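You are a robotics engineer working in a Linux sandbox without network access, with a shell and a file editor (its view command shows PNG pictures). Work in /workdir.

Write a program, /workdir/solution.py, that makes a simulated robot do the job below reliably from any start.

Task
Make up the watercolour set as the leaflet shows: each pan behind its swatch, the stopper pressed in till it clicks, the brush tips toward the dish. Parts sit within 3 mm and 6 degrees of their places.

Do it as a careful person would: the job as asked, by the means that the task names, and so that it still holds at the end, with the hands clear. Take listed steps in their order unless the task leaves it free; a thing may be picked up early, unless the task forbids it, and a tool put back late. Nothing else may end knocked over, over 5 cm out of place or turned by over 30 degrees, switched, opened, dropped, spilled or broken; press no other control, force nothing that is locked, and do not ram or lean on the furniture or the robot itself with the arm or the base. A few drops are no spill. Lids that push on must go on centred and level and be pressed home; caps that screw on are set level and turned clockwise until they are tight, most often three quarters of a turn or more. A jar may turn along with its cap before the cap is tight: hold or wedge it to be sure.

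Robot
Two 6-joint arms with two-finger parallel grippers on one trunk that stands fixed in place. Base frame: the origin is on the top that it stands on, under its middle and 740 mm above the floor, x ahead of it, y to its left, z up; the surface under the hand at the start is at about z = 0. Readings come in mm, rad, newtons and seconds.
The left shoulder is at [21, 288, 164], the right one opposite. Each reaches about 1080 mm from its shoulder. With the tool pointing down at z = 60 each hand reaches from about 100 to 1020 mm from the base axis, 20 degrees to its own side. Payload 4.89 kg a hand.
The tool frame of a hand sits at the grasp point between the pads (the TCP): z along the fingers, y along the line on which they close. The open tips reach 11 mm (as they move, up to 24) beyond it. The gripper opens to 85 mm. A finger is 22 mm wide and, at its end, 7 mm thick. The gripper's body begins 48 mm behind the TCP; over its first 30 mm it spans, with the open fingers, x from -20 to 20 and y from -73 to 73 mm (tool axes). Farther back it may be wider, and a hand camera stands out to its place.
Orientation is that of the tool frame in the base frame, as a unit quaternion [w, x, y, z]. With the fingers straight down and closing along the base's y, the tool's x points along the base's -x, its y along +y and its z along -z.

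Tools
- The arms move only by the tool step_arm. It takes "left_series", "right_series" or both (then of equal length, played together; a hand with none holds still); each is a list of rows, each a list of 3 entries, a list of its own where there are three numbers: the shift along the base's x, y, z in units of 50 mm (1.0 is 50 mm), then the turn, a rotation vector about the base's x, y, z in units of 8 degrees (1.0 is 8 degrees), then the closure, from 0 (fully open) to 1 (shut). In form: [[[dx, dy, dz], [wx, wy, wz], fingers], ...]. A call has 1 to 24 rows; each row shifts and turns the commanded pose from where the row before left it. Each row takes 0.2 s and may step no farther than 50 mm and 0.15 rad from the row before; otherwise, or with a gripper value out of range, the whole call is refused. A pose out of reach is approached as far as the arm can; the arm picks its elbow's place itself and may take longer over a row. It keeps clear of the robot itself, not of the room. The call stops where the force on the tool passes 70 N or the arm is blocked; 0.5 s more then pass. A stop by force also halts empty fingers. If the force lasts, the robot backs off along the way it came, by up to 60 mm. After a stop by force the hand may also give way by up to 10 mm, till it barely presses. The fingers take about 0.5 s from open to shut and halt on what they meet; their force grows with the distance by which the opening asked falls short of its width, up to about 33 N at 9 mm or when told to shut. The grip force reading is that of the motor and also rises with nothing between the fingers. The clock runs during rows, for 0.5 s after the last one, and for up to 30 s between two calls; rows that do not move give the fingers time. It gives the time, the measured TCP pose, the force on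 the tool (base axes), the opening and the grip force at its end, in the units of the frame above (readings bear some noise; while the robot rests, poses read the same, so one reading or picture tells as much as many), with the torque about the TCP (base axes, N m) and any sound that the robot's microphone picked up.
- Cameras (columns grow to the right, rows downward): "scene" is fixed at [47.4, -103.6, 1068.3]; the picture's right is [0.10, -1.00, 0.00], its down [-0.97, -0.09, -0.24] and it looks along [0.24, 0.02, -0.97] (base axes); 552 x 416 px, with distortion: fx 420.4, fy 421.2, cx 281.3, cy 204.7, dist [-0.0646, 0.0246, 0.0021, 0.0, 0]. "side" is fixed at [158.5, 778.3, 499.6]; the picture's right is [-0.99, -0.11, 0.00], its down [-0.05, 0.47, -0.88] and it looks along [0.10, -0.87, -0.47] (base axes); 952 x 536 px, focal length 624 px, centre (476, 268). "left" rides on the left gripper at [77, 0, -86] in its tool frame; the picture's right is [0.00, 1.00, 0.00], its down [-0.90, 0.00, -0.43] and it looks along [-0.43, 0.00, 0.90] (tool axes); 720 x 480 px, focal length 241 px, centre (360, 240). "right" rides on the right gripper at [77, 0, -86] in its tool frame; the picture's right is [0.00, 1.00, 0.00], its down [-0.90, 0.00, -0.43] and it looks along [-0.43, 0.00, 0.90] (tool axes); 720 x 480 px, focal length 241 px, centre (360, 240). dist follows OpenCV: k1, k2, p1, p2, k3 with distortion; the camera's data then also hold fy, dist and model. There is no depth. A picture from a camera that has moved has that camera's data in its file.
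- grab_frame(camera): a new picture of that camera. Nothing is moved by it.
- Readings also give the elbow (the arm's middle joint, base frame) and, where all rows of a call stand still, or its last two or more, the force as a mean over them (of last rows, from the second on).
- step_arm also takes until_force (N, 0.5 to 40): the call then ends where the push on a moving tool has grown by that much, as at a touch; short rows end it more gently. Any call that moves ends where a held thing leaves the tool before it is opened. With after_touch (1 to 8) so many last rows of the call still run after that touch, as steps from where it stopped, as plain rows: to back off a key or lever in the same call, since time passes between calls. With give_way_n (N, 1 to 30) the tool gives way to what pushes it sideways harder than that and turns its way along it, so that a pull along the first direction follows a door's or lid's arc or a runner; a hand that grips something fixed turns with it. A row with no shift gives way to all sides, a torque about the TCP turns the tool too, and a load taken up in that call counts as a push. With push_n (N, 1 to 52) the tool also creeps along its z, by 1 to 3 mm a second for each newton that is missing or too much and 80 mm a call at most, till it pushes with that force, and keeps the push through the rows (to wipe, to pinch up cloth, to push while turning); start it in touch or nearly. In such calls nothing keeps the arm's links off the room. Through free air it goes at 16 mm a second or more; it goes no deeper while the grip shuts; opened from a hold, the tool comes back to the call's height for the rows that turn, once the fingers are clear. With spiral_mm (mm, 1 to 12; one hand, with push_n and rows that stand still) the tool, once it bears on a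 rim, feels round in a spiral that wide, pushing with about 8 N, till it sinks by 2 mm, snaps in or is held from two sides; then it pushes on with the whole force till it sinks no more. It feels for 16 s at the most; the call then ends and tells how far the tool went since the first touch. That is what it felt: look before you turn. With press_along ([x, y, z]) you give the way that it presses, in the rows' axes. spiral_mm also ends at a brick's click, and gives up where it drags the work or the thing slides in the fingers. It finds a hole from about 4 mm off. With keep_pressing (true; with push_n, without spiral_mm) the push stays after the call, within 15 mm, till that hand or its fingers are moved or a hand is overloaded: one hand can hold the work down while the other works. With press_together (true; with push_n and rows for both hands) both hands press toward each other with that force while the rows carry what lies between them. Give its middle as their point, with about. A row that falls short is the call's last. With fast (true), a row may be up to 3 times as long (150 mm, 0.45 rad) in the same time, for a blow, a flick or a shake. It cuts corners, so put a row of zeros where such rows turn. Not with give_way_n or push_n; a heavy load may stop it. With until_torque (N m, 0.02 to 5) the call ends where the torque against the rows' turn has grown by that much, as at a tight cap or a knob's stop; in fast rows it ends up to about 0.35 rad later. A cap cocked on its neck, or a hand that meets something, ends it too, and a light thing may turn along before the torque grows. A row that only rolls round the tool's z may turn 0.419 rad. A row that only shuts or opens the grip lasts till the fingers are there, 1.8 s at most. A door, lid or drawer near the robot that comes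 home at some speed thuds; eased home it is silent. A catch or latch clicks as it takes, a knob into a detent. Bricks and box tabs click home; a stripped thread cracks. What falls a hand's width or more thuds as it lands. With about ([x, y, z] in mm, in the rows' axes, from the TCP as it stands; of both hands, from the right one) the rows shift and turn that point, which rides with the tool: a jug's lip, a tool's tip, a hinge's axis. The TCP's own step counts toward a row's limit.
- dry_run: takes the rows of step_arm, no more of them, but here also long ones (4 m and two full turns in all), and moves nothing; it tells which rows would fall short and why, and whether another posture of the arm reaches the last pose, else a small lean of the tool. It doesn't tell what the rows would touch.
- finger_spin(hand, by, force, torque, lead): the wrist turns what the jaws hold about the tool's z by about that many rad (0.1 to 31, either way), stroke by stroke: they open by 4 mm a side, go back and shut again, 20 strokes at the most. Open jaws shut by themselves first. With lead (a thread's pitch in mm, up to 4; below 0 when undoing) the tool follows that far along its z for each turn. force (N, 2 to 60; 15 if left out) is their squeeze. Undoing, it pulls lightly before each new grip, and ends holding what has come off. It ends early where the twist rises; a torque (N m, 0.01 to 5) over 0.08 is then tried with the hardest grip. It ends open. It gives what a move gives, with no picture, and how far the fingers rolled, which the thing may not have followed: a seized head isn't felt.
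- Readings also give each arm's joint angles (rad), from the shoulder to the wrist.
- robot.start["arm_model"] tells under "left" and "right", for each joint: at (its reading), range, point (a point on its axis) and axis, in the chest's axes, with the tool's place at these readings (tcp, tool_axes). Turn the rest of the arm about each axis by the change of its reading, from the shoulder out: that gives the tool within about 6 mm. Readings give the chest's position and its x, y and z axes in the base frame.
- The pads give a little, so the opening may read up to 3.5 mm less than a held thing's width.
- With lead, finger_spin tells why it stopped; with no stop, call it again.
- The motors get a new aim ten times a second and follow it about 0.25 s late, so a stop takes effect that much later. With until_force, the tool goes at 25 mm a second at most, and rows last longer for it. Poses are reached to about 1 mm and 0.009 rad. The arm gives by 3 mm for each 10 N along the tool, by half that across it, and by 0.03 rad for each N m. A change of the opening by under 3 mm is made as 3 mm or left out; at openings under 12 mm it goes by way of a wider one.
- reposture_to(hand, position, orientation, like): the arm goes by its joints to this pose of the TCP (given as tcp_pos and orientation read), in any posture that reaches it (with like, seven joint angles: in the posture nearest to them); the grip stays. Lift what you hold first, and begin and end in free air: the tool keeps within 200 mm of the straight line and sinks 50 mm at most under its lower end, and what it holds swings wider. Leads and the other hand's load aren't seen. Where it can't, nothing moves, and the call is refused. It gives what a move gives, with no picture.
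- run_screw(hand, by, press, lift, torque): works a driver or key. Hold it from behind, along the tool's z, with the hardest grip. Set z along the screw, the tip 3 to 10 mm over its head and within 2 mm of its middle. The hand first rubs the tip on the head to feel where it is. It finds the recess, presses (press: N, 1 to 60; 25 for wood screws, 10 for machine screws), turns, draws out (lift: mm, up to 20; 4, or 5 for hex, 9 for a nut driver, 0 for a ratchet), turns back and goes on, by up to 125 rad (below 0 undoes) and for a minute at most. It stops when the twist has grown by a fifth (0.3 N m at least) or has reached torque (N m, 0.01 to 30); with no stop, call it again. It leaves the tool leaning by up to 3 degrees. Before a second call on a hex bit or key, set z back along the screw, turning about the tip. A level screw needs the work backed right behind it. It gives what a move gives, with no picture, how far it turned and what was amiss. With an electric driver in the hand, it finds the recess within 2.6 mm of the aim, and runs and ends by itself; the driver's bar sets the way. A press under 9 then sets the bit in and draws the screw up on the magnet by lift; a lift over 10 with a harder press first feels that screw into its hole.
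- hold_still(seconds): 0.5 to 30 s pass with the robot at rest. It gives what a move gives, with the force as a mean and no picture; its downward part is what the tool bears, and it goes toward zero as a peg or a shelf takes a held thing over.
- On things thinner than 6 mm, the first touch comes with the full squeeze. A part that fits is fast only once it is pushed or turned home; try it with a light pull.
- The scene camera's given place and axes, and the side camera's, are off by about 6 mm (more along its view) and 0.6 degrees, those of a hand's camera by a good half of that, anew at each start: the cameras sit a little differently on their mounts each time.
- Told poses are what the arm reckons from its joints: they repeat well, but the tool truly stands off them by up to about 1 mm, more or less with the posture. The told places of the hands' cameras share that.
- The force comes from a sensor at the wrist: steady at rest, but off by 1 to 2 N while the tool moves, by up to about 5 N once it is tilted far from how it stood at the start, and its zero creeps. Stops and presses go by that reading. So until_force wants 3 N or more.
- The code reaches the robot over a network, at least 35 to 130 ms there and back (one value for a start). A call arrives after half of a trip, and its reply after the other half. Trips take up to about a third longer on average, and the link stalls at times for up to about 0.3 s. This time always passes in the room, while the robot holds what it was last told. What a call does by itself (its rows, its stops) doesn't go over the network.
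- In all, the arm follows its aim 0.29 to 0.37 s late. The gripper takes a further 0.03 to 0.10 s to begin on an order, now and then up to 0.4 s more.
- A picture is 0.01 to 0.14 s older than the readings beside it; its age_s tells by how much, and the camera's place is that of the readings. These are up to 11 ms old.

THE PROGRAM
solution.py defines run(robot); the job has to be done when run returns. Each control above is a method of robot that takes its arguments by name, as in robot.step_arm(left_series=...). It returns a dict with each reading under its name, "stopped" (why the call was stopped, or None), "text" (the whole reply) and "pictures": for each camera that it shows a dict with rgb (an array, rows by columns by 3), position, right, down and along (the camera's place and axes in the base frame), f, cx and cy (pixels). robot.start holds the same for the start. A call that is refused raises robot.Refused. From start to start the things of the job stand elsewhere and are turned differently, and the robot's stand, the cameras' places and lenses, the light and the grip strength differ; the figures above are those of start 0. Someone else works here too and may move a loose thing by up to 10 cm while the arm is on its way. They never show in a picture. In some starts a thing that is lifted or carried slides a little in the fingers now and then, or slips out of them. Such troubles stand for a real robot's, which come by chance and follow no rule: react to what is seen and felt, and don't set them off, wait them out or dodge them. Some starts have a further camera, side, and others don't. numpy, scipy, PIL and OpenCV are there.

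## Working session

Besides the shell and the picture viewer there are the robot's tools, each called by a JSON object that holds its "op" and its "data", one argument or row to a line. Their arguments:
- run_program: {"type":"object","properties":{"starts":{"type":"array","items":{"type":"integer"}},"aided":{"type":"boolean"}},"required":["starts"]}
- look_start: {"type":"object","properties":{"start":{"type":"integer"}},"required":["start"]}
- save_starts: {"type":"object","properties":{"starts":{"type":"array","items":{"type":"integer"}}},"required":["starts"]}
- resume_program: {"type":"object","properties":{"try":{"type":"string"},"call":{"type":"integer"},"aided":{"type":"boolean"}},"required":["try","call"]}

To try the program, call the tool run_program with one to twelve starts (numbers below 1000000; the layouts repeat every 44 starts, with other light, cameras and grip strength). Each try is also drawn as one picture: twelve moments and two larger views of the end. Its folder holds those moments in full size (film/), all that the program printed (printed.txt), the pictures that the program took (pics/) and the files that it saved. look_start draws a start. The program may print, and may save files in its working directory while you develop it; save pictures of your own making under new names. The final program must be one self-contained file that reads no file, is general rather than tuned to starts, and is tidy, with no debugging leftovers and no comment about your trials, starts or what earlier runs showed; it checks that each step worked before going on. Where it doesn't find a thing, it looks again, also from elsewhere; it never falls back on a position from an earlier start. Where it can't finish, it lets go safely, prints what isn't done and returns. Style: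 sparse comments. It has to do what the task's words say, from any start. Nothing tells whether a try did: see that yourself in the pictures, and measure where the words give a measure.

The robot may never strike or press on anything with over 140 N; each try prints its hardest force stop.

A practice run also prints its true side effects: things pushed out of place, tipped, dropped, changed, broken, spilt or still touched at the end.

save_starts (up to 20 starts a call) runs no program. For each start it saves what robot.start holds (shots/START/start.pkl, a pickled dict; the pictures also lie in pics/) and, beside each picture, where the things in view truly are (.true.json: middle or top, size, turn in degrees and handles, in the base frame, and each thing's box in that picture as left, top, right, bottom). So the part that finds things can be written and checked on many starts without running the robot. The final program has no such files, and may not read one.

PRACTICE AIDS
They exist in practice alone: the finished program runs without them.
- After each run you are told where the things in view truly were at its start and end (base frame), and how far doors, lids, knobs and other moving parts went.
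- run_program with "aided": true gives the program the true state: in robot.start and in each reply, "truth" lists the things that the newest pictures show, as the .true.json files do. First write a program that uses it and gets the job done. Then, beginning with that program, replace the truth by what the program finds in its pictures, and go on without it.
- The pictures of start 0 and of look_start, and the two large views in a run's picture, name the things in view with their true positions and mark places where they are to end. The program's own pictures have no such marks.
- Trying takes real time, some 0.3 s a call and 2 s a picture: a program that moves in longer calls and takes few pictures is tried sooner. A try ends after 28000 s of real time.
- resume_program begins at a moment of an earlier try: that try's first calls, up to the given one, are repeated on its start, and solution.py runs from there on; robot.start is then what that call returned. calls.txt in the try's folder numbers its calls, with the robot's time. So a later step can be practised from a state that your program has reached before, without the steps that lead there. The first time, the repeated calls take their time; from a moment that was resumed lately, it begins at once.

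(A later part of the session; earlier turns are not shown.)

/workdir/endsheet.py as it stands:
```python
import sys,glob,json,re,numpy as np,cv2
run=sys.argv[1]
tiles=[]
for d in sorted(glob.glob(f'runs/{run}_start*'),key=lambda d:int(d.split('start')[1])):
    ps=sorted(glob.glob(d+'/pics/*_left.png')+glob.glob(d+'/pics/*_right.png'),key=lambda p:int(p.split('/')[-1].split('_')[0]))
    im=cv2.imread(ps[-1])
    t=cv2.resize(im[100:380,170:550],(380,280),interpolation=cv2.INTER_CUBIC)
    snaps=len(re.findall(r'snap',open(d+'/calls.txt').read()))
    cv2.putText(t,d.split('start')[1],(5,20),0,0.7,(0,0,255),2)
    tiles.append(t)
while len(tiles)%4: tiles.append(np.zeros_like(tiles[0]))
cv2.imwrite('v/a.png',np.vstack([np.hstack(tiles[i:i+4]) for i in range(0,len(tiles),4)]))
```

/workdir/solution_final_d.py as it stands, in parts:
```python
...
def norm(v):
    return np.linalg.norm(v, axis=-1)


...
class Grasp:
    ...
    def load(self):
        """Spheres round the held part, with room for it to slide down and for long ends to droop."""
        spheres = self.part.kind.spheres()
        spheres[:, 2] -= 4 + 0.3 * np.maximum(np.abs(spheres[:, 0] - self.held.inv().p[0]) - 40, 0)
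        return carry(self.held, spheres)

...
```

View /workdir/v/b.png

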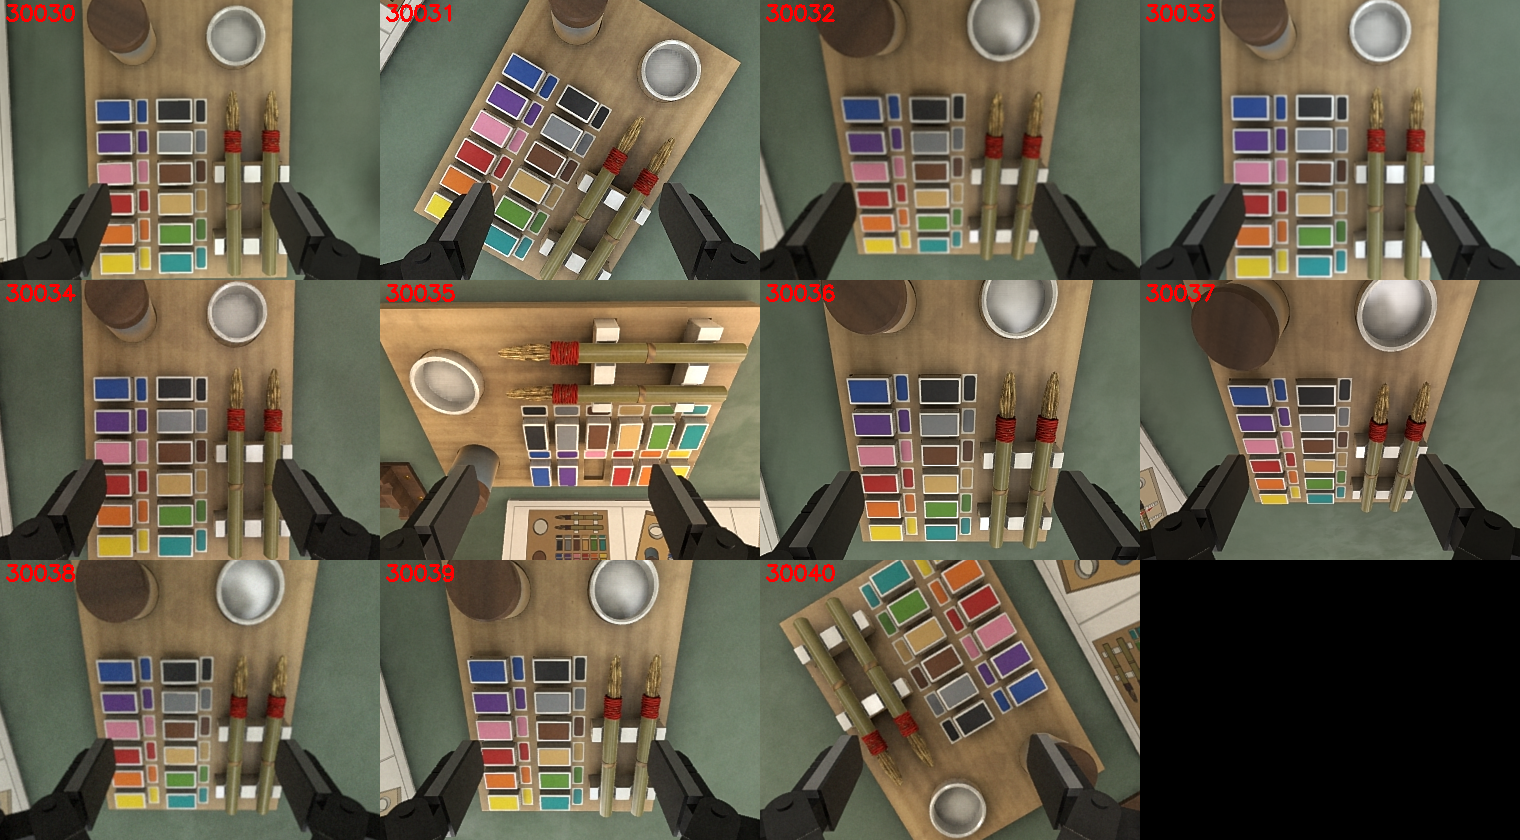

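{"op": "run_program", "data": {
  "starts": [30035,43,30041,30042,30043,30044,30045,30046,30047,30048,30049]
}}

```text
start 30035: the program ran to its end; ended at 631 s after 509 calls; force stops 0; side effects: none; picture: runs/043_start30035/film.png
truly, at the start (base frame, mm): yellow paint pan middle [359.0, 68.0, 8.0], turned -67.0 degrees; orange paint pan middle [185.0, 28.0, 8.0], turned -93.0 degrees; red paint pan middle [421.0, 194.0, 8.0], turned -95.0 degrees; pink paint pan middle [348.0, 267.0, 8.0], turned -128.0 degrees; purple paint pan middle [445.0, 92.0, 8.0], turned -107.0 degrees; blue paint pan middle [178.0, 242.0, 8.0], turned -135.0 degrees; teal paint pan middle [236.0, 87.0, 8.0], turned -79.0 degrees; green paint pan middle [399.0, 150.0, 8.0], turned -122.0 degrees; beige paint pan middle [345.0, 190.0, 8.0], turned -98.0 degrees; brown paint pan middle [430.0, 284.0, 8.0], turned -87.0 degrees; grey paint pan middle [303.0, 73.0, 8.0], turned -96.0 degrees; black paint pan middle [268.0, 135.0, 8.0], turned -69.0 degrees; mixing dish middle [217.0, -285.0, 9.0], turned -112.0 degrees; water pot middle [147.0, -50.0, 21.0], turned 20.0 degrees; brush rest middle [338.0, -317.0, 12.0], turned 149.0 degrees; small cane brush middle [443.0, -352.0, 24.0], turned -90.0 degrees
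truly, at the end (base frame, mm): yellow paint pan middle [419.0, 8.0, 20.0], turned -90.0 degrees; orange paint pan middle [419.0, -19.0, 20.0], turned -91.0 degrees; red paint pan middle [419.0, -46.0, 20.0], turned -90.0 degrees; pink paint pan middle [419.0, -73.0, 20.0], turned -90.0 degrees; purple paint pan middle [419.0, -100.0, 20.0], turned -91.0 degrees; blue paint pan middle [419.0, -127.0, 20.0], turned 90.0 degrees; teal paint pan middle [367.0, 8.0, 20.0], turned 90.0 degrees; green paint pan middle [367.0, -19.0, 20.0], turned -90.0 degrees; beige paint pan middle [367.0, -46.0, 20.0], turned 91.0 degrees; brown paint pan middle [368.0, -73.0, 20.0], turned -90.0 degrees; grey paint pan middle [368.0, -100.0, 20.0], turned -90.0 degrees; black paint pan middle [367.0, -127.0, 20.0], turned -90.0 degrees; mixing dish middle [316.0, -188.0, 21.0], turned -84.0 degrees; water pot middle [404.0, -189.0, 33.0], turned 85.0 degrees; brush rest middle [303.0, -12.0, 24.0], turned -90.0 degrees; small cane brush middle [318.0, -64.0, 36.0], turned -90.0 degrees
The set is made up.

start 43: the program ran to its end; ended at 610 s after 522 calls; force stops 0; side effects: none; picture: runs/043_start43/film.png
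truly, at the start (base frame, mm): yellow paint pan middle [230.0, 113.0, 8.0], turned -93.0 degrees; orange paint pan middle [359.0, 190.0, 8.0], turned -96.0 degrees; red paint pan middle [507.0, 264.0, 8.0], turned -98.0 degrees; pink paint pan middle [257.0, 231.0, 8.0], turned -87.0 degrees; purple paint pan middle [489.0, 97.0, 8.0], turned -66.0 degrees; blue paint pan middle [158.0, 247.0, 8.0], turned 49.0 degrees; teal paint pan middle [433.0, 296.0, 8.0], turned -91.0 degrees; green paint pan middle [377.0, 278.0, 8.0], turned -179.0 degrees; beige paint pan middle [298.0, 303.0, 8.0], turned -112.0 degrees; brown paint pan middle [475.0, 198.0, 8.0], turned -65.0 degrees; grey paint pan middle [177.0, 106.0, 8.0], turned -110.0 degrees; black paint pan middle [307.0, 240.0, 8.0], turned -123.0 degrees; mixing dish middle [201.0, -212.0, 9.0], turned -109.0 degrees; water pot middle [79.0, -167.0, 21.0], turned -63.0 degrees; brush rest middle [585.0, -277.0, 12.0], turned -79.0 degrees; small cane brush middle [443.0, -252.0, 24.0], turned -90.0 degrees
truly, at the end (base frame, mm): yellow paint pan middle [419.0, 108.0, 20.0], turned -90.0 degrees; orange paint pan middle [419.0, 81.0, 20.0], turned 90.0 degrees; red paint pan middle [419.0, 54.0, 20.0], turned -90.0 degrees; pink paint pan middle [419.0, 27.0, 20.0], turned -90.0 degrees; purple paint pan middle [419.0, 0.0, 20.0], turned -89.0 degrees; blue paint pan middle [419.0, -27.0, 20.0], turned -91.0 degrees; teal paint pan middle [367.0, 108.0, 20.0], turned -89.0 degrees; green paint pan middle [367.0, 81.0, 20.0], turned -90.0 degrees; beige paint pan middle [367.0, 54.0, 20.0], turned -90.0 degrees; brown paint pan middle [367.0, 27.0, 20.0], turned -90.0 degrees; grey paint pan middle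 [367.0, 0.0, 20.0], turned -90.0 degrees; black paint pan middle [367.0, -27.0, 20.0], turned 90.0 degrees; mixing dish middle [315.0, -87.0, 21.0], turned 100.0 degrees; water pot middle [403.0, -88.0, 33.0], turned -63.0 degrees; brush rest middle [302.0, 88.0, 24.0], turned 90.0 degrees; small cane brush middle [318.0, 35.0, 36.0], turned -90.0 degrees
yellow pan: the yellow pan is not where it was
blue pan: the blue pan is not where it was
The set is made up.

start 30041: the program ran to its end; ended at 686 s after 563 calls; force stops 0; side effects: none; picture: runs/043_start30041/film.png
truly, at the start (base frame, mm): yellow paint pan middle [356.0, 216.0, 8.0], turned 27.0 degrees; orange paint pan middle [196.0, 146.0, 8.0], turned 43.0 degrees; red paint pan middle [490.0, 264.0, 8.0], turned -88.0 degrees; pink paint pan middle [476.0, 415.0, 8.0], turned -98.0 degrees; purple paint pan middle [429.0, 235.0, 8.0], turned -117.0 degrees; blue paint pan middle [348.0, 377.0, 8.0], turned -92.0 degrees; teal paint pan middle [354.0, 336.0, 8.0], turned -100.0 degrees; green paint pan middle [432.0, 311.0, 8.0], turned -109.0 degrees; beige paint pan middle [166.0, 283.0, 8.0], turned -79.0 degrees; brown paint pan middle [500.0, 366.0, 8.0], turned 82.0 degrees; grey paint pan middle [245.0, 263.0, 8.0], turned -61.0 degrees; black paint pan middle [302.0, 224.0, 8.0], turned -85.0 degrees; mixing dish middle [254.0, -274.0, 9.0], turned -100.0 degrees; water pot middle [180.0, -251.0, 21.0], turned 166.0 degrees; brush rest middle [317.0, -139.0, 12.0], turned -35.0 degrees; small cane brush middle [443.0, -202.0, 24.0], turned -90.0 degrees
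truly, at the end (base frame, mm): yellow paint pan middle [419.0, 158.0, 20.0], turned 90.0 degrees; orange paint pan middle [420.0, 130.0, 20.0], turned 90.0 degrees; red paint pan middle [419.0, 104.0, 20.0], turned 90.0 degrees; pink paint pan middle [420.0, 76.0, 20.0], turned -90.0 degrees; purple paint pan middle [419.0, 49.0, 20.0], turned 90.0 degrees; blue paint pan middle [419.0, 23.0, 20.0], turned 90.0 degrees; teal paint pan middle [367.0, 158.0, 20.0], turned -90.0 degrees; green paint pan middle [367.0, 130.0, 20.0], turned -90.0 degrees; beige paint pan middle [368.0, 104.0, 20.0], turned -90.0 degrees; brown paint pan middle [367.0, 77.0, 20.0], turned 90.0 degrees; grey paint pan middle [368.0, 50.0, 20.0], turned -90.0 degrees; black paint pan middle [367.0, 23.0, 20.0], turned -90.0 degrees; mixing dish middle [316.0, -38.0, 21.0], turned 144.0 degrees; water pot middle [403.0, -37.0, 33.0], turned -165.0 degrees; brush rest middle [303.0, 138.0, 24.0], turned 90.0 degrees; small cane brush middle [317.0, 86.0, 36.0], turned -90.0 degrees
right rest: the right rest is not where it was
The set is made up.

start 30042: the program ran to its end; ended at 578 s after 503 calls; force stops 0; side effects: none; picture: runs/043_start30042/film.png
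truly, at the start (base frame, mm): yellow paint pan middle [335.0, 176.0, 8.0], turned -99.0 degrees; orange paint pan middle [192.0, 189.0, 8.0], turned 10.0 degrees; red paint pan middle [463.0, 276.0, 8.0], turned -71.0 degrees; pink paint pan middle [264.0, 232.0, 8.0], turned -76.0 degrees; purple paint pan middle [489.0, 164.0, 8.0], turned -92.0 degrees; blue paint pan middle [277.0, 332.0, 8.0], turned 94.0 degrees; teal paint pan middle [400.0, 276.0, 8.0], turned -88.0 degrees; green paint pan middle [429.0, 205.0, 8.0], turned -109.0 degrees; beige paint pan middle [246.0, 280.0, 8.0], turned -112.0 degrees; brown paint pan middle [490.0, 233.0, 8.0], turned -84.0 degrees; grey paint pan middle [194.0, 126.0, 8.0], turned -120.0 degrees; black paint pan middle [336.0, 274.0, 8.0], turned -94.0 degrees; mixing dish middle [331.0, -237.0, 9.0], turned -80.0 degrees; water pot middle [152.0, 1.0, 21.0], turned 19.0 degrees; brush rest middle [490.0, -124.0, 12.0], turned 151.0 degrees; small cane brush middle [443.0, -252.0, 24.0], turned -90.0 degrees
truly, at the end (base frame, mm): yellow paint pan middle [420.0, 108.0, 20.0], turned -91.0 degrees; orange paint pan middle [420.0, 81.0, 20.0], turned 90.0 degrees; red paint pan middle [420.0, 54.0, 20.0], turned 89.0 degrees; pink paint pan middle [419.0, 27.0, 20.0], turned -90.0 degrees; purple paint pan middle [419.0, 0.0, 20.0], turned -90.0 degrees; blue paint pan middle [419.0, -27.0, 20.0], turned 90.0 degrees; teal paint pan middle [367.0, 108.0, 20.0], turned 90.0 degrees; green paint pan middle [368.0, 81.0, 20.0], turned -90.0 degrees; beige paint pan middle [367.0, 54.0, 20.0], turned -90.0 degrees; brown paint pan middle [367.0, 27.0, 20.0], turned -91.0 degrees; grey paint pan middle [367.0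, 0.0, 20.0], turned -90.0 degrees; black paint pan middle [367.0, -27.0, 20.0], turned 90.0 degrees; mixing dish middle [315.0, -88.0, 21.0], turned 161.0 degrees; water pot middle [403.0, -87.0, 33.0], turned 76.0 degrees; brush rest middle [303.0, 26.0, 24.0], turned -90.0 degrees; small cane brush middle [288.0, 35.0, 36.0], turned -90.0 degrees
The set is made up.

start 30043: the program ran to its end; ended at 658 s after 531 calls; force stops 0; side effects: none; picture: runs/043_start30043/film.png
truly, at the start (base frame, mm): yellow paint pan middle [289.0, 218.0, 8.0], turned -87.0 degrees; orange paint pan middle [133.0, 182.0, 8.0], turned -67.0 degrees; red paint pan middle [382.0, 346.0, 8.0], turned -94.0 degrees; pink paint pan middle [184.0, 416.0, 8.0], turned -87.0 degrees; purple paint pan middle [380.0, 218.0, 8.0], turned -89.0 degrees; blue paint pan middle [275.0, 431.0, 8.0], turned -115.0 degrees; teal paint pan middle [248.0, 292.0, 8.0], turned -77.0 degrees; green paint pan middle [358.0, 278.0, 8.0], turned -77.0 degrees; beige paint pan middle [308.0, 352.0, 8.0], turned -116.0 degrees; brown paint pan middle [354.0, 436.0, 8.0], turned -73.0 degrees; grey paint pan middle [193.0, 230.0, 8.0], turned -71.0 degrees; black paint pan middle [301.0, 278.0, 8.0], turned -115.0 degrees; mixing dish middle [292.0, -173.0, 9.0], turned -174.0 degrees; water pot middle [208.0, -163.0, 21.0], turned 50.0 degrees; brush rest middle [120.0, 19.0, 12.0], turned 70.0 degrees; small cane brush middle [393.0, -202.0, 24.0], turned -90.0 degrees
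truly, at the end (base frame, mm): yellow paint pan middle [369.0, 158.0, 20.0], turned 90.0 degrees; orange paint pan middle [369.0, 131.0, 20.0], turned 90.0 degrees; red paint pan middle [369.0, 104.0, 20.0], turned -90.0 degrees; pink paint pan middle [369.0, 77.0, 20.0], turned -90.0 degrees; purple paint pan middle [370.0, 50.0, 20.0], turned -90.0 degrees; blue paint pan middle [369.0, 23.0, 20.0], turned -90.0 degrees; teal paint pan middle [317.0, 158.0, 20.0], turned 90.0 degrees; green paint pan middle [317.0, 131.0, 20.0], turned 90.0 degrees; beige paint pan middle [317.0, 104.0, 20.0], turned -90.0 degrees; brown paint pan middle [317.0, 77.0, 20.0], turned -90.0 degrees; grey paint pan middle [317.0, 50.0, 20.0], turned -90.0 degrees; black paint pan middle [317.0, 23.0, 20.0], turned 90.0 degrees; mixing dish middle [266.0, -38.0, 21.0], turned 131.0 degrees; water pot middle [354.0, -38.0, 33.0], turned 81.0 degrees; brush rest middle [253.0, 75.0, 24.0], turned 90.0 degrees; small cane brush middle [268.0, 85.0, 36.0], turned -90.0 degrees
The set is made up.

start 30044: the program ran to its end; ended at 627 s after 508 calls; force stops 0; side effects: none; picture: runs/043_start30044/film.png
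truly, at the start (base frame, mm): yellow paint pan middle [308.0, 222.0, 8.0], turned -97.0 degrees; orange paint pan middle [232.0, 274.0, 8.0], turned -82.0 degrees; red paint pan middle [456.0, 347.0, 8.0], turned -70.0 degrees; pink paint pan middle [176.0, 309.0, 8.0], turned -73.0 degrees; purple paint pan middle [358.0, 208.0, 8.0], turned -86.0 degrees; blue paint pan middle [257.0, 421.0, 8.0], turned -2.0 degrees; teal paint pan middle [382.0, 324.0, 8.0], turned -101.0 degrees; green paint pan middle [375.0, 283.0, 8.0], turned -97.0 degrees; beige paint pan middle [271.0, 334.0, 8.0], turned -80.0 degrees; brown paint pan middle [324.0, 373.0, 8.0], turned 166.0 degrees; grey paint pan middle [128.0, 209.0, 8.0], turned -114.0 degrees; black paint pan middle [233.0, 225.0, 8.0], turned -72.0 degrees; mixing dish middle [224.0, -253.0, 9.0], turned -95.0 degrees; water pot middle [208.0, -334.0, 21.0], turned -60.0 degrees; brush rest middle [388.0, -368.0, 12.0], turned 93.0 degrees; small cane brush middle [393.0, -202.0, 24.0], turned -90.0 degrees
truly, at the end (base frame, mm): yellow paint pan middle [369.0, 158.0, 20.0], turned -90.0 degrees; orange paint pan middle [369.0, 131.0, 20.0], turned 90.0 degrees; red paint pan middle [369.0, 104.0, 20.0], turned 90.0 degrees; pink paint pan middle [369.0, 77.0, 20.0], turned -90.0 degrees; purple paint pan middle [369.0, 50.0, 20.0], turned -90.0 degrees; blue paint pan middle [369.0, 23.0, 20.0], turned 89.0 degrees; teal paint pan middle [316.0, 158.0, 20.0], turned -90.0 degrees; green paint pan middle [317.0, 131.0, 20.0], turned -91.0 degrees; beige paint pan middle [317.0, 104.0, 20.0], turned -90.0 degrees; brown paint pan middle [317.0, 77.0, 20.0], turned 90.0 degrees; grey paint pan middle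 [316.0, 50.0, 20.0], turned -90.0 degrees; black paint pan middle [317.0, 23.0, 20.0], turned -90.0 degrees; mixing dish middle [265.0, -38.0, 21.0], turned -67.0 degrees; water pot middle [353.0, -37.0, 33.0], turned -5.0 degrees; brush rest middle [252.0, 138.0, 24.0], turned -90.0 degrees; small cane brush middle [267.0, 85.0, 36.0], turned -90.0 degrees
The set is made up.

start 30045: the program ran to its end; ended at 579 s after 498 calls; force stops 0; side effects: none; picture: runs/043_start30045/film.png
truly, at the start (base frame, mm): yellow paint pan middle [336.0, 166.0, 8.0], turned -101.0 degrees; orange paint pan middle [186.0, 102.0, 8.0], turned -103.0 degrees; red paint pan middle [412.0, 294.0, 8.0], turned 95.0 degrees; pink paint pan middle [479.0, 260.0, 8.0], turned -112.0 degrees; purple paint pan middle [434.0, 179.0, 8.0], turned -102.0 degrees; blue paint pan middle [232.0, 378.0, 8.0], turned -160.0 degrees; teal paint pan middle [361.0, 314.0, 8.0], turned -111.0 degrees; green paint pan middle [422.0, 248.0, 8.0], turned -98.0 degrees; beige paint pan middle [213.0, 185.0, 8.0], turned -72.0 degrees; brown paint pan middle [469.0, 372.0, 8.0], turned -96.0 degrees; grey paint pan middle [271.0, 231.0, 8.0], turned 12.0 degrees; black paint pan middle [352.0, 267.0, 8.0], turned -64.0 degrees; mixing dish middle [269.0, -268.0, 9.0], turned 67.0 degrees; water pot middle [442.0, -377.0, 21.0], turned 29.0 degrees; brush rest middle [568.0, -239.0, 12.0], turned 83.0 degrees; small cane brush middle [443.0, -252.0, 24.0], turned -90.0 degrees
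truly, at the end (base frame, mm): yellow paint pan middle [419.0, 109.0, 20.0], turned -90.0 degrees; orange paint pan middle [419.0, 81.0, 20.0], turned -90.0 degrees; red paint pan middle [418.0, 54.0, 20.0], turned -90.0 degrees; pink paint pan middle [419.0, 28.0, 20.0], turned -90.0 degrees; purple paint pan middle [418.0, 0.0, 20.0], turned -90.0 degrees; blue paint pan middle [418.0, -26.0, 20.0], turned -90.0 degrees; teal paint pan middle [366.0, 108.0, 20.0], turned -90.0 degrees; green paint pan middle [366.0, 82.0, 20.0], turned -90.0 degrees; beige paint pan middle [366.0, 55.0, 20.0], turned 90.0 degrees; brown paint pan middle [367.0, 27.0, 20.0], turned -90.0 degrees; grey paint pan middle [367.0, 1.0, 20.0], turned -90.0 degrees; black paint pan middle [366.0, -26.0, 20.0], turned -90.0 degrees; mixing dish middle [315.0, -87.0, 21.0], turned -51.0 degrees; water pot middle [402.0, -87.0, 33.0], turned 26.0 degrees; brush rest middle [301.0, 26.0, 24.0], turned 90.0 degrees; small cane brush middle [317.0, 36.0, 36.0], turned -90.0 degrees
The set is made up.

start 30046: the program ran to its end; ended at 938 s after 793 calls; force stops 0; side effects: none; picture: runs/043_start30046/film.png
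truly, at the start (base frame, mm): yellow paint pan middle [304.0, 209.0, 8.0], turned -96.0 degrees; orange paint pan middle [163.0, 282.0, 8.0], turned -90.0 degrees; red paint pan middle [447.0, 239.0, 8.0], turned 122.0 degrees; pink paint pan middle [264.0, 449.0, 8.0], turned -31.0 degrees; purple paint pan middle [358.0, 227.0, 8.0], turned 46.0 degrees; blue paint pan middle [239.0, 270.0, 8.0], turned -99.0 degrees; teal paint pan middle [255.0, 376.0, 8.0], turned -87.0 degrees; green paint pan middle [353.0, 331.0, 8.0], turned -97.0 degrees; beige paint pan middle [156.0, 209.0, 8.0], turned -105.0 degrees; brown paint pan middle [272.0, 319.0, 8.0], turned -91.0 degrees; grey paint pan middle [100.0, 170.0, 8.0], turned -118.0 degrees; black paint pan middle [307.0, 248.0, 8.0], turned -87.0 degrees; mixing dish middle [90.0, -191.0, 9.0], turned 17.0 degrees; water pot middle [446.0, 121.0, 21.0], turned 123.0 degrees; brush rest middle [111.0, 65.0, 12.0], turned -122.0 degrees; small cane brush middle [393.0, -202.0, 24.0], turned -90.0 degrees
truly, at the end (base frame, mm): yellow paint pan middle [369.0, 158.0, 20.0], turned -90.0 degrees; orange paint pan middle [370.0, 131.0, 20.0], turned -90.0 degrees; red paint pan middle [369.0, 104.0, 20.0], turned -91.0 degrees; pink paint pan middle [369.0, 77.0, 20.0], turned -91.0 degrees; purple paint pan middle [369.0, 50.0, 20.0], turned -90.0 degrees; blue paint pan middle [369.0, 23.0, 20.0], turned -90.0 degrees; teal paint pan middle [318.0, 158.0, 20.0], turned -90.0 degrees; green paint pan middle [317.0, 131.0, 20.0], turned -90.0 degrees; beige paint pan middle [317.0, 104.0, 20.0], turned -90.0 degrees; brown paint pan middle [317.0, 77.0, 20.0], turned -90.0 degrees; grey paint pan middle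 [318.0, 50.0, 20.0], turned -90.0 degrees; black paint pan middle [317.0, 23.0, 20.0], turned -90.0 degrees; mixing dish middle [265.0, -38.0, 21.0], turned -11.0 degrees; water pot middle [353.0, -38.0, 33.0], turned 91.0 degrees; brush rest middle [253.0, 138.0, 24.0], turned -90.0 degrees; small cane brush middle [268.0, 86.0, 36.0], turned -90.0 degrees
The pot is not seen in its place
The stopper is not seen in its place
pot: the pot was not found
pot: the pot was not found
Not done: pot, stopper.

start 30047: the program ran to its end; ended at 604 s after 495 calls; force stops 0; side effects: none; picture: runs/043_start30047/film.png
truly, at the start (base frame, mm): yellow paint pan middle [246.0, 186.0, 8.0], turned -94.0 degrees; orange paint pan middle [371.0, 164.0, 8.0], turned -104.0 degrees; red paint pan middle [496.0, 237.0, 8.0], turned -80.0 degrees; pink paint pan middle [239.0, 356.0, 8.0], turned -92.0 degrees; purple paint pan middle [487.0, 163.0, 8.0], turned -70.0 degrees; blue paint pan middle [345.0, 347.0, 8.0], turned -48.0 degrees; teal paint pan middle [337.0, 283.0, 8.0], turned -88.0 degrees; green paint pan middle [503.0, 119.0, 8.0], turned -72.0 degrees; beige paint pan middle [171.0, 153.0, 8.0], turned -126.0 degrees; brown paint pan middle [556.0, 300.0, 8.0], turned 60.0 degrees; grey paint pan middle [164.0, 78.0, 8.0], turned -9.0 degrees; black paint pan middle [229.0, 121.0, 8.0], turned -89.0 degrees; mixing dish middle [339.0, -219.0, 9.0], turned -111.0 degrees; water pot middle [209.0, -175.0, 21.0], turned 167.0 degrees; brush rest middle [496.0, -75.0, 12.0], turned -57.0 degrees; small cane brush middle [443.0, -252.0, 24.0], turned -90.0 degrees
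truly, at the end (base frame, mm): yellow paint pan middle [419.0, 108.0, 20.0], turned 90.0 degrees; orange paint pan middle [419.0, 81.0, 20.0], turned 90.0 degrees; red paint pan middle [419.0, 54.0, 20.0], turned 90.0 degrees; pink paint pan middle [419.0, 27.0, 20.0], turned -90.0 degrees; purple paint pan middle [419.0, 0.0, 20.0], turned -90.0 degrees; blue paint pan middle [419.0, -27.0, 20.0], turned -90.0 degrees; teal paint pan middle [367.0, 108.0, 20.0], turned 90.0 degrees; green paint pan middle [367.0, 81.0, 20.0], turned 90.0 degrees; beige paint pan middle [367.0, 54.0, 20.0], turned 91.0 degrees; brown paint pan middle [367.0, 27.0, 20.0], turned 90.0 degrees; grey paint pan middle [367.0, 0.0, 20.0], turned -90.0 degrees; black paint pan middle [367.0, -27.0, 20.0], turned -90.0 degrees; mixing dish middle [315.0, -88.0, 21.0], turned 133.0 degrees; water pot middle [403.0, -87.0, 33.0], turned -165.0 degrees; brush rest middle [303.0, 88.0, 24.0], turned 90.0 degrees; small cane brush middle [287.0, 35.0, 36.0], turned -90.0 degrees
The set is made up.

start 30048: the program ran to its end; ended at 580 s after 501 calls; force stops 0; side effects: none; picture: runs/043_start30048/film.png
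truly, at the start (base frame, mm): yellow paint pan middle [353.0, 194.0, 8.0], turned -91.0 degrees; orange paint pan middle [232.0, 232.0, 8.0], turned -62.0 degrees; red paint pan middle [407.0, 290.0, 8.0], turned -97.0 degrees; pink paint pan middle [398.0, 381.0, 8.0], turned -103.0 degrees; purple paint pan middle [409.0, 180.0, 8.0], turned -99.0 degrees; blue paint pan middle [182.0, 238.0, 8.0], turned -81.0 degrees; teal paint pan middle [357.0, 293.0, 8.0], turned -76.0 degrees; green paint pan middle [403.0, 242.0, 8.0], turned -28.0 degrees; beige paint pan middle [178.0, 286.0, 8.0], turned -93.0 degrees; brown paint pan middle [461.0, 344.0, 8.0], turned -94.0 degrees; grey paint pan middle [214.0, 91.0, 8.0], turned 102.0 degrees; black paint pan middle [302.0, 208.0, 8.0], turned -87.0 degrees; mixing dish middle [172.0, -235.0, 9.0], turned -121.0 degrees; water pot middle [363.0, -244.0, 21.0], turned 133.0 degrees; brush rest middle [176.0, -94.0, 12.0], turned -120.0 degrees; small cane brush middle [443.0, -252.0, 24.0], turned -90.0 degrees
truly, at the end (base frame, mm): yellow paint pan middle [419.0, 108.0, 20.0], turned -90.0 degrees; orange paint pan middle [420.0, 81.0, 20.0], turned 90.0 degrees; red paint pan middle [419.0, 54.0, 20.0], turned -90.0 degrees; pink paint pan middle [419.0, 27.0, 20.0], turned -90.0 degrees; purple paint pan middle [419.0, 0.0, 20.0], turned -90.0 degrees; blue paint pan middle [419.0, -27.0, 20.0], turned -90.0 degrees; teal paint pan middle [367.0, 108.0, 20.0], turned 90.0 degrees; green paint pan middle [367.0, 81.0, 20.0], turned 90.0 degrees; beige paint pan middle [367.0, 54.0, 20.0], turned -90.0 degrees; brown paint pan middle [367.0, 27.0, 20.0], turned -90.0 degrees; grey paint pan middle [367.0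, 0.0, 20.0], turned 90.0 degrees; black paint pan middle [367.0, -27.0, 20.0], turned -90.0 degrees; mixing dish middle [316.0, -87.0, 21.0], turned 90.0 degrees; water pot middle [403.0, -87.0, 33.0], turned 75.0 degrees; brush rest middle [302.0, 26.0, 24.0], turned -90.0 degrees; small cane brush middle [317.0, 34.0, 36.0], turned -90.0 degrees
The set is made up.

start 30049: the program ran to its end; ended at 665 s after 573 calls; force stops 0; side effects: none; picture: runs/043_start30049/film.png
truly, at the start (base frame, mm): yellow paint pan middle [171.0, 126.0, 8.0], turned -69.0 degrees; orange paint pan middle [165.0, 238.0, 8.0], turned -115.0 degrees; red paint pan middle [354.0, 339.0, 8.0], turned -91.0 degrees; pink paint pan middle [282.0, 432.0, 8.0], turned -83.0 degrees; purple paint pan middle [383.0, 209.0, 8.0], turned -72.0 degrees; blue paint pan middle [221.0, 275.0, 8.0], turned 95.0 degrees; teal paint pan middle [181.0, 194.0, 8.0], turned -82.0 degrees; green paint pan middle [299.0, 228.0, 8.0], turned -79.0 degrees; beige paint pan middle [291.0, 323.0, 8.0], turned -80.0 degrees; brown paint pan middle [332.0, 384.0, 8.0], turned -97.0 degrees; grey paint pan middle [245.0, 219.0, 8.0], turned -102.0 degrees; black paint pan middle [320.0, 274.0, 8.0], turned -92.0 degrees; mixing dish middle [300.0, -188.0, 9.0], turned 10.0 degrees; water pot middle [164.0, 46.0, 21.0], turned 96.0 degrees; brush rest middle [164.0, -204.0, 12.0], turned -179.0 degrees; small cane brush middle [393.0, -202.0, 24.0], turned -90.0 degrees
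truly, at the end (base frame, mm): yellow paint pan middle [369.0, 157.0, 20.0], turned 90.0 degrees; orange paint pan middle [369.0, 130.0, 20.0], turned -90.0 degrees; red paint pan middle [369.0, 103.0, 20.0], turned -90.0 degrees; pink paint pan middle [369.0, 76.0, 20.0], turned -91.0 degrees; purple paint pan middle [369.0, 49.0, 20.0], turned -90.0 degrees; blue paint pan middle [369.0, 22.0, 20.0], turned 90.0 degrees; teal paint pan middle [317.0, 157.0, 20.0], turned 89.0 degrees; green paint pan middle [317.0, 130.0, 20.0], turned 91.0 degrees; beige paint pan middle [317.0, 104.0, 20.0], turned -89.0 degrees; brown paint pan middle [317.0, 76.0, 20.0], turned -90.0 degrees; grey paint pan middle [317.0, 50.0, 20.0], turned -90.0 degrees; black paint pan middle [317.0, 22.0, 20.0], turned -90.0 degrees; mixing dish middle [265.0, -38.0, 21.0], turned -46.0 degrees; water pot middle [353.0, -38.0, 33.0], turned 89.0 degrees; brush rest middle [252.0, 138.0, 24.0], turned 90.0 degrees; small cane brush middle [268.0, 84.0, 36.0], turned -90.0 degrees
orange pan: the fingers rode up on the orange pan
orange pan: the fingers did not get down to the orange pan: left hand out of reach, approached as far as the arm can
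purple pan: the fingers missed the purple pan
The set is made up.
```

```bash
cd /workdir && python endsheet.py 043 && cp v/a.png v/b.png; python - <<'E'
import json,glob,cv2,numpy as np
d='runs/043_start30046'; P=np.array([353,-38,60.])
fs=sorted(glob.glob(d+'/pics/*_left.json')+glob.glob(d+'/pics/*_right.json'))
print(len(fs)); tiles=[]
for f in fs:
    n=int(f.split('/')[-1][:3])
    if n<400: continue
    j=json.load(open(f)); q=np.array([j['right'],j['down'],j['along']])@(P-j['position'])
    if q[2]<20: continue
    u,v=q[0]/q[2]*j['f']+j['cx'],q[1]/q[2]*j['f']+j['cy']
    if not(0<u<720 and 0<v<480) or np.linalg.norm(q)>330: continue
    r=int(55*j['f']/q[2]); im=cv2.imread(f[:-4]+'png')
    t=cv2.resize(cv2.getRectSubPix(im,(2*r,2*r),(u,v)),(240,240),interpolation=cv2.INTER_CUBIC)
    cv2.putText(t,f.split('/')[-1][:-5]+' %d'%np.linalg.norm(q),(2,14),0,0.5,(0,0,255),1); tiles.append(t)
print(len(tiles)); tiles=tiles[:30]
while len(tiles)%6: tiles.append(np.zeros((240,240,3),np.uint8))
cv2.imwrite('v/a.png',np.vstack([np.hstack(tiles[i:i+6]) for i in range(0,len(tiles),6)]))
E
```

```text
170
52
```

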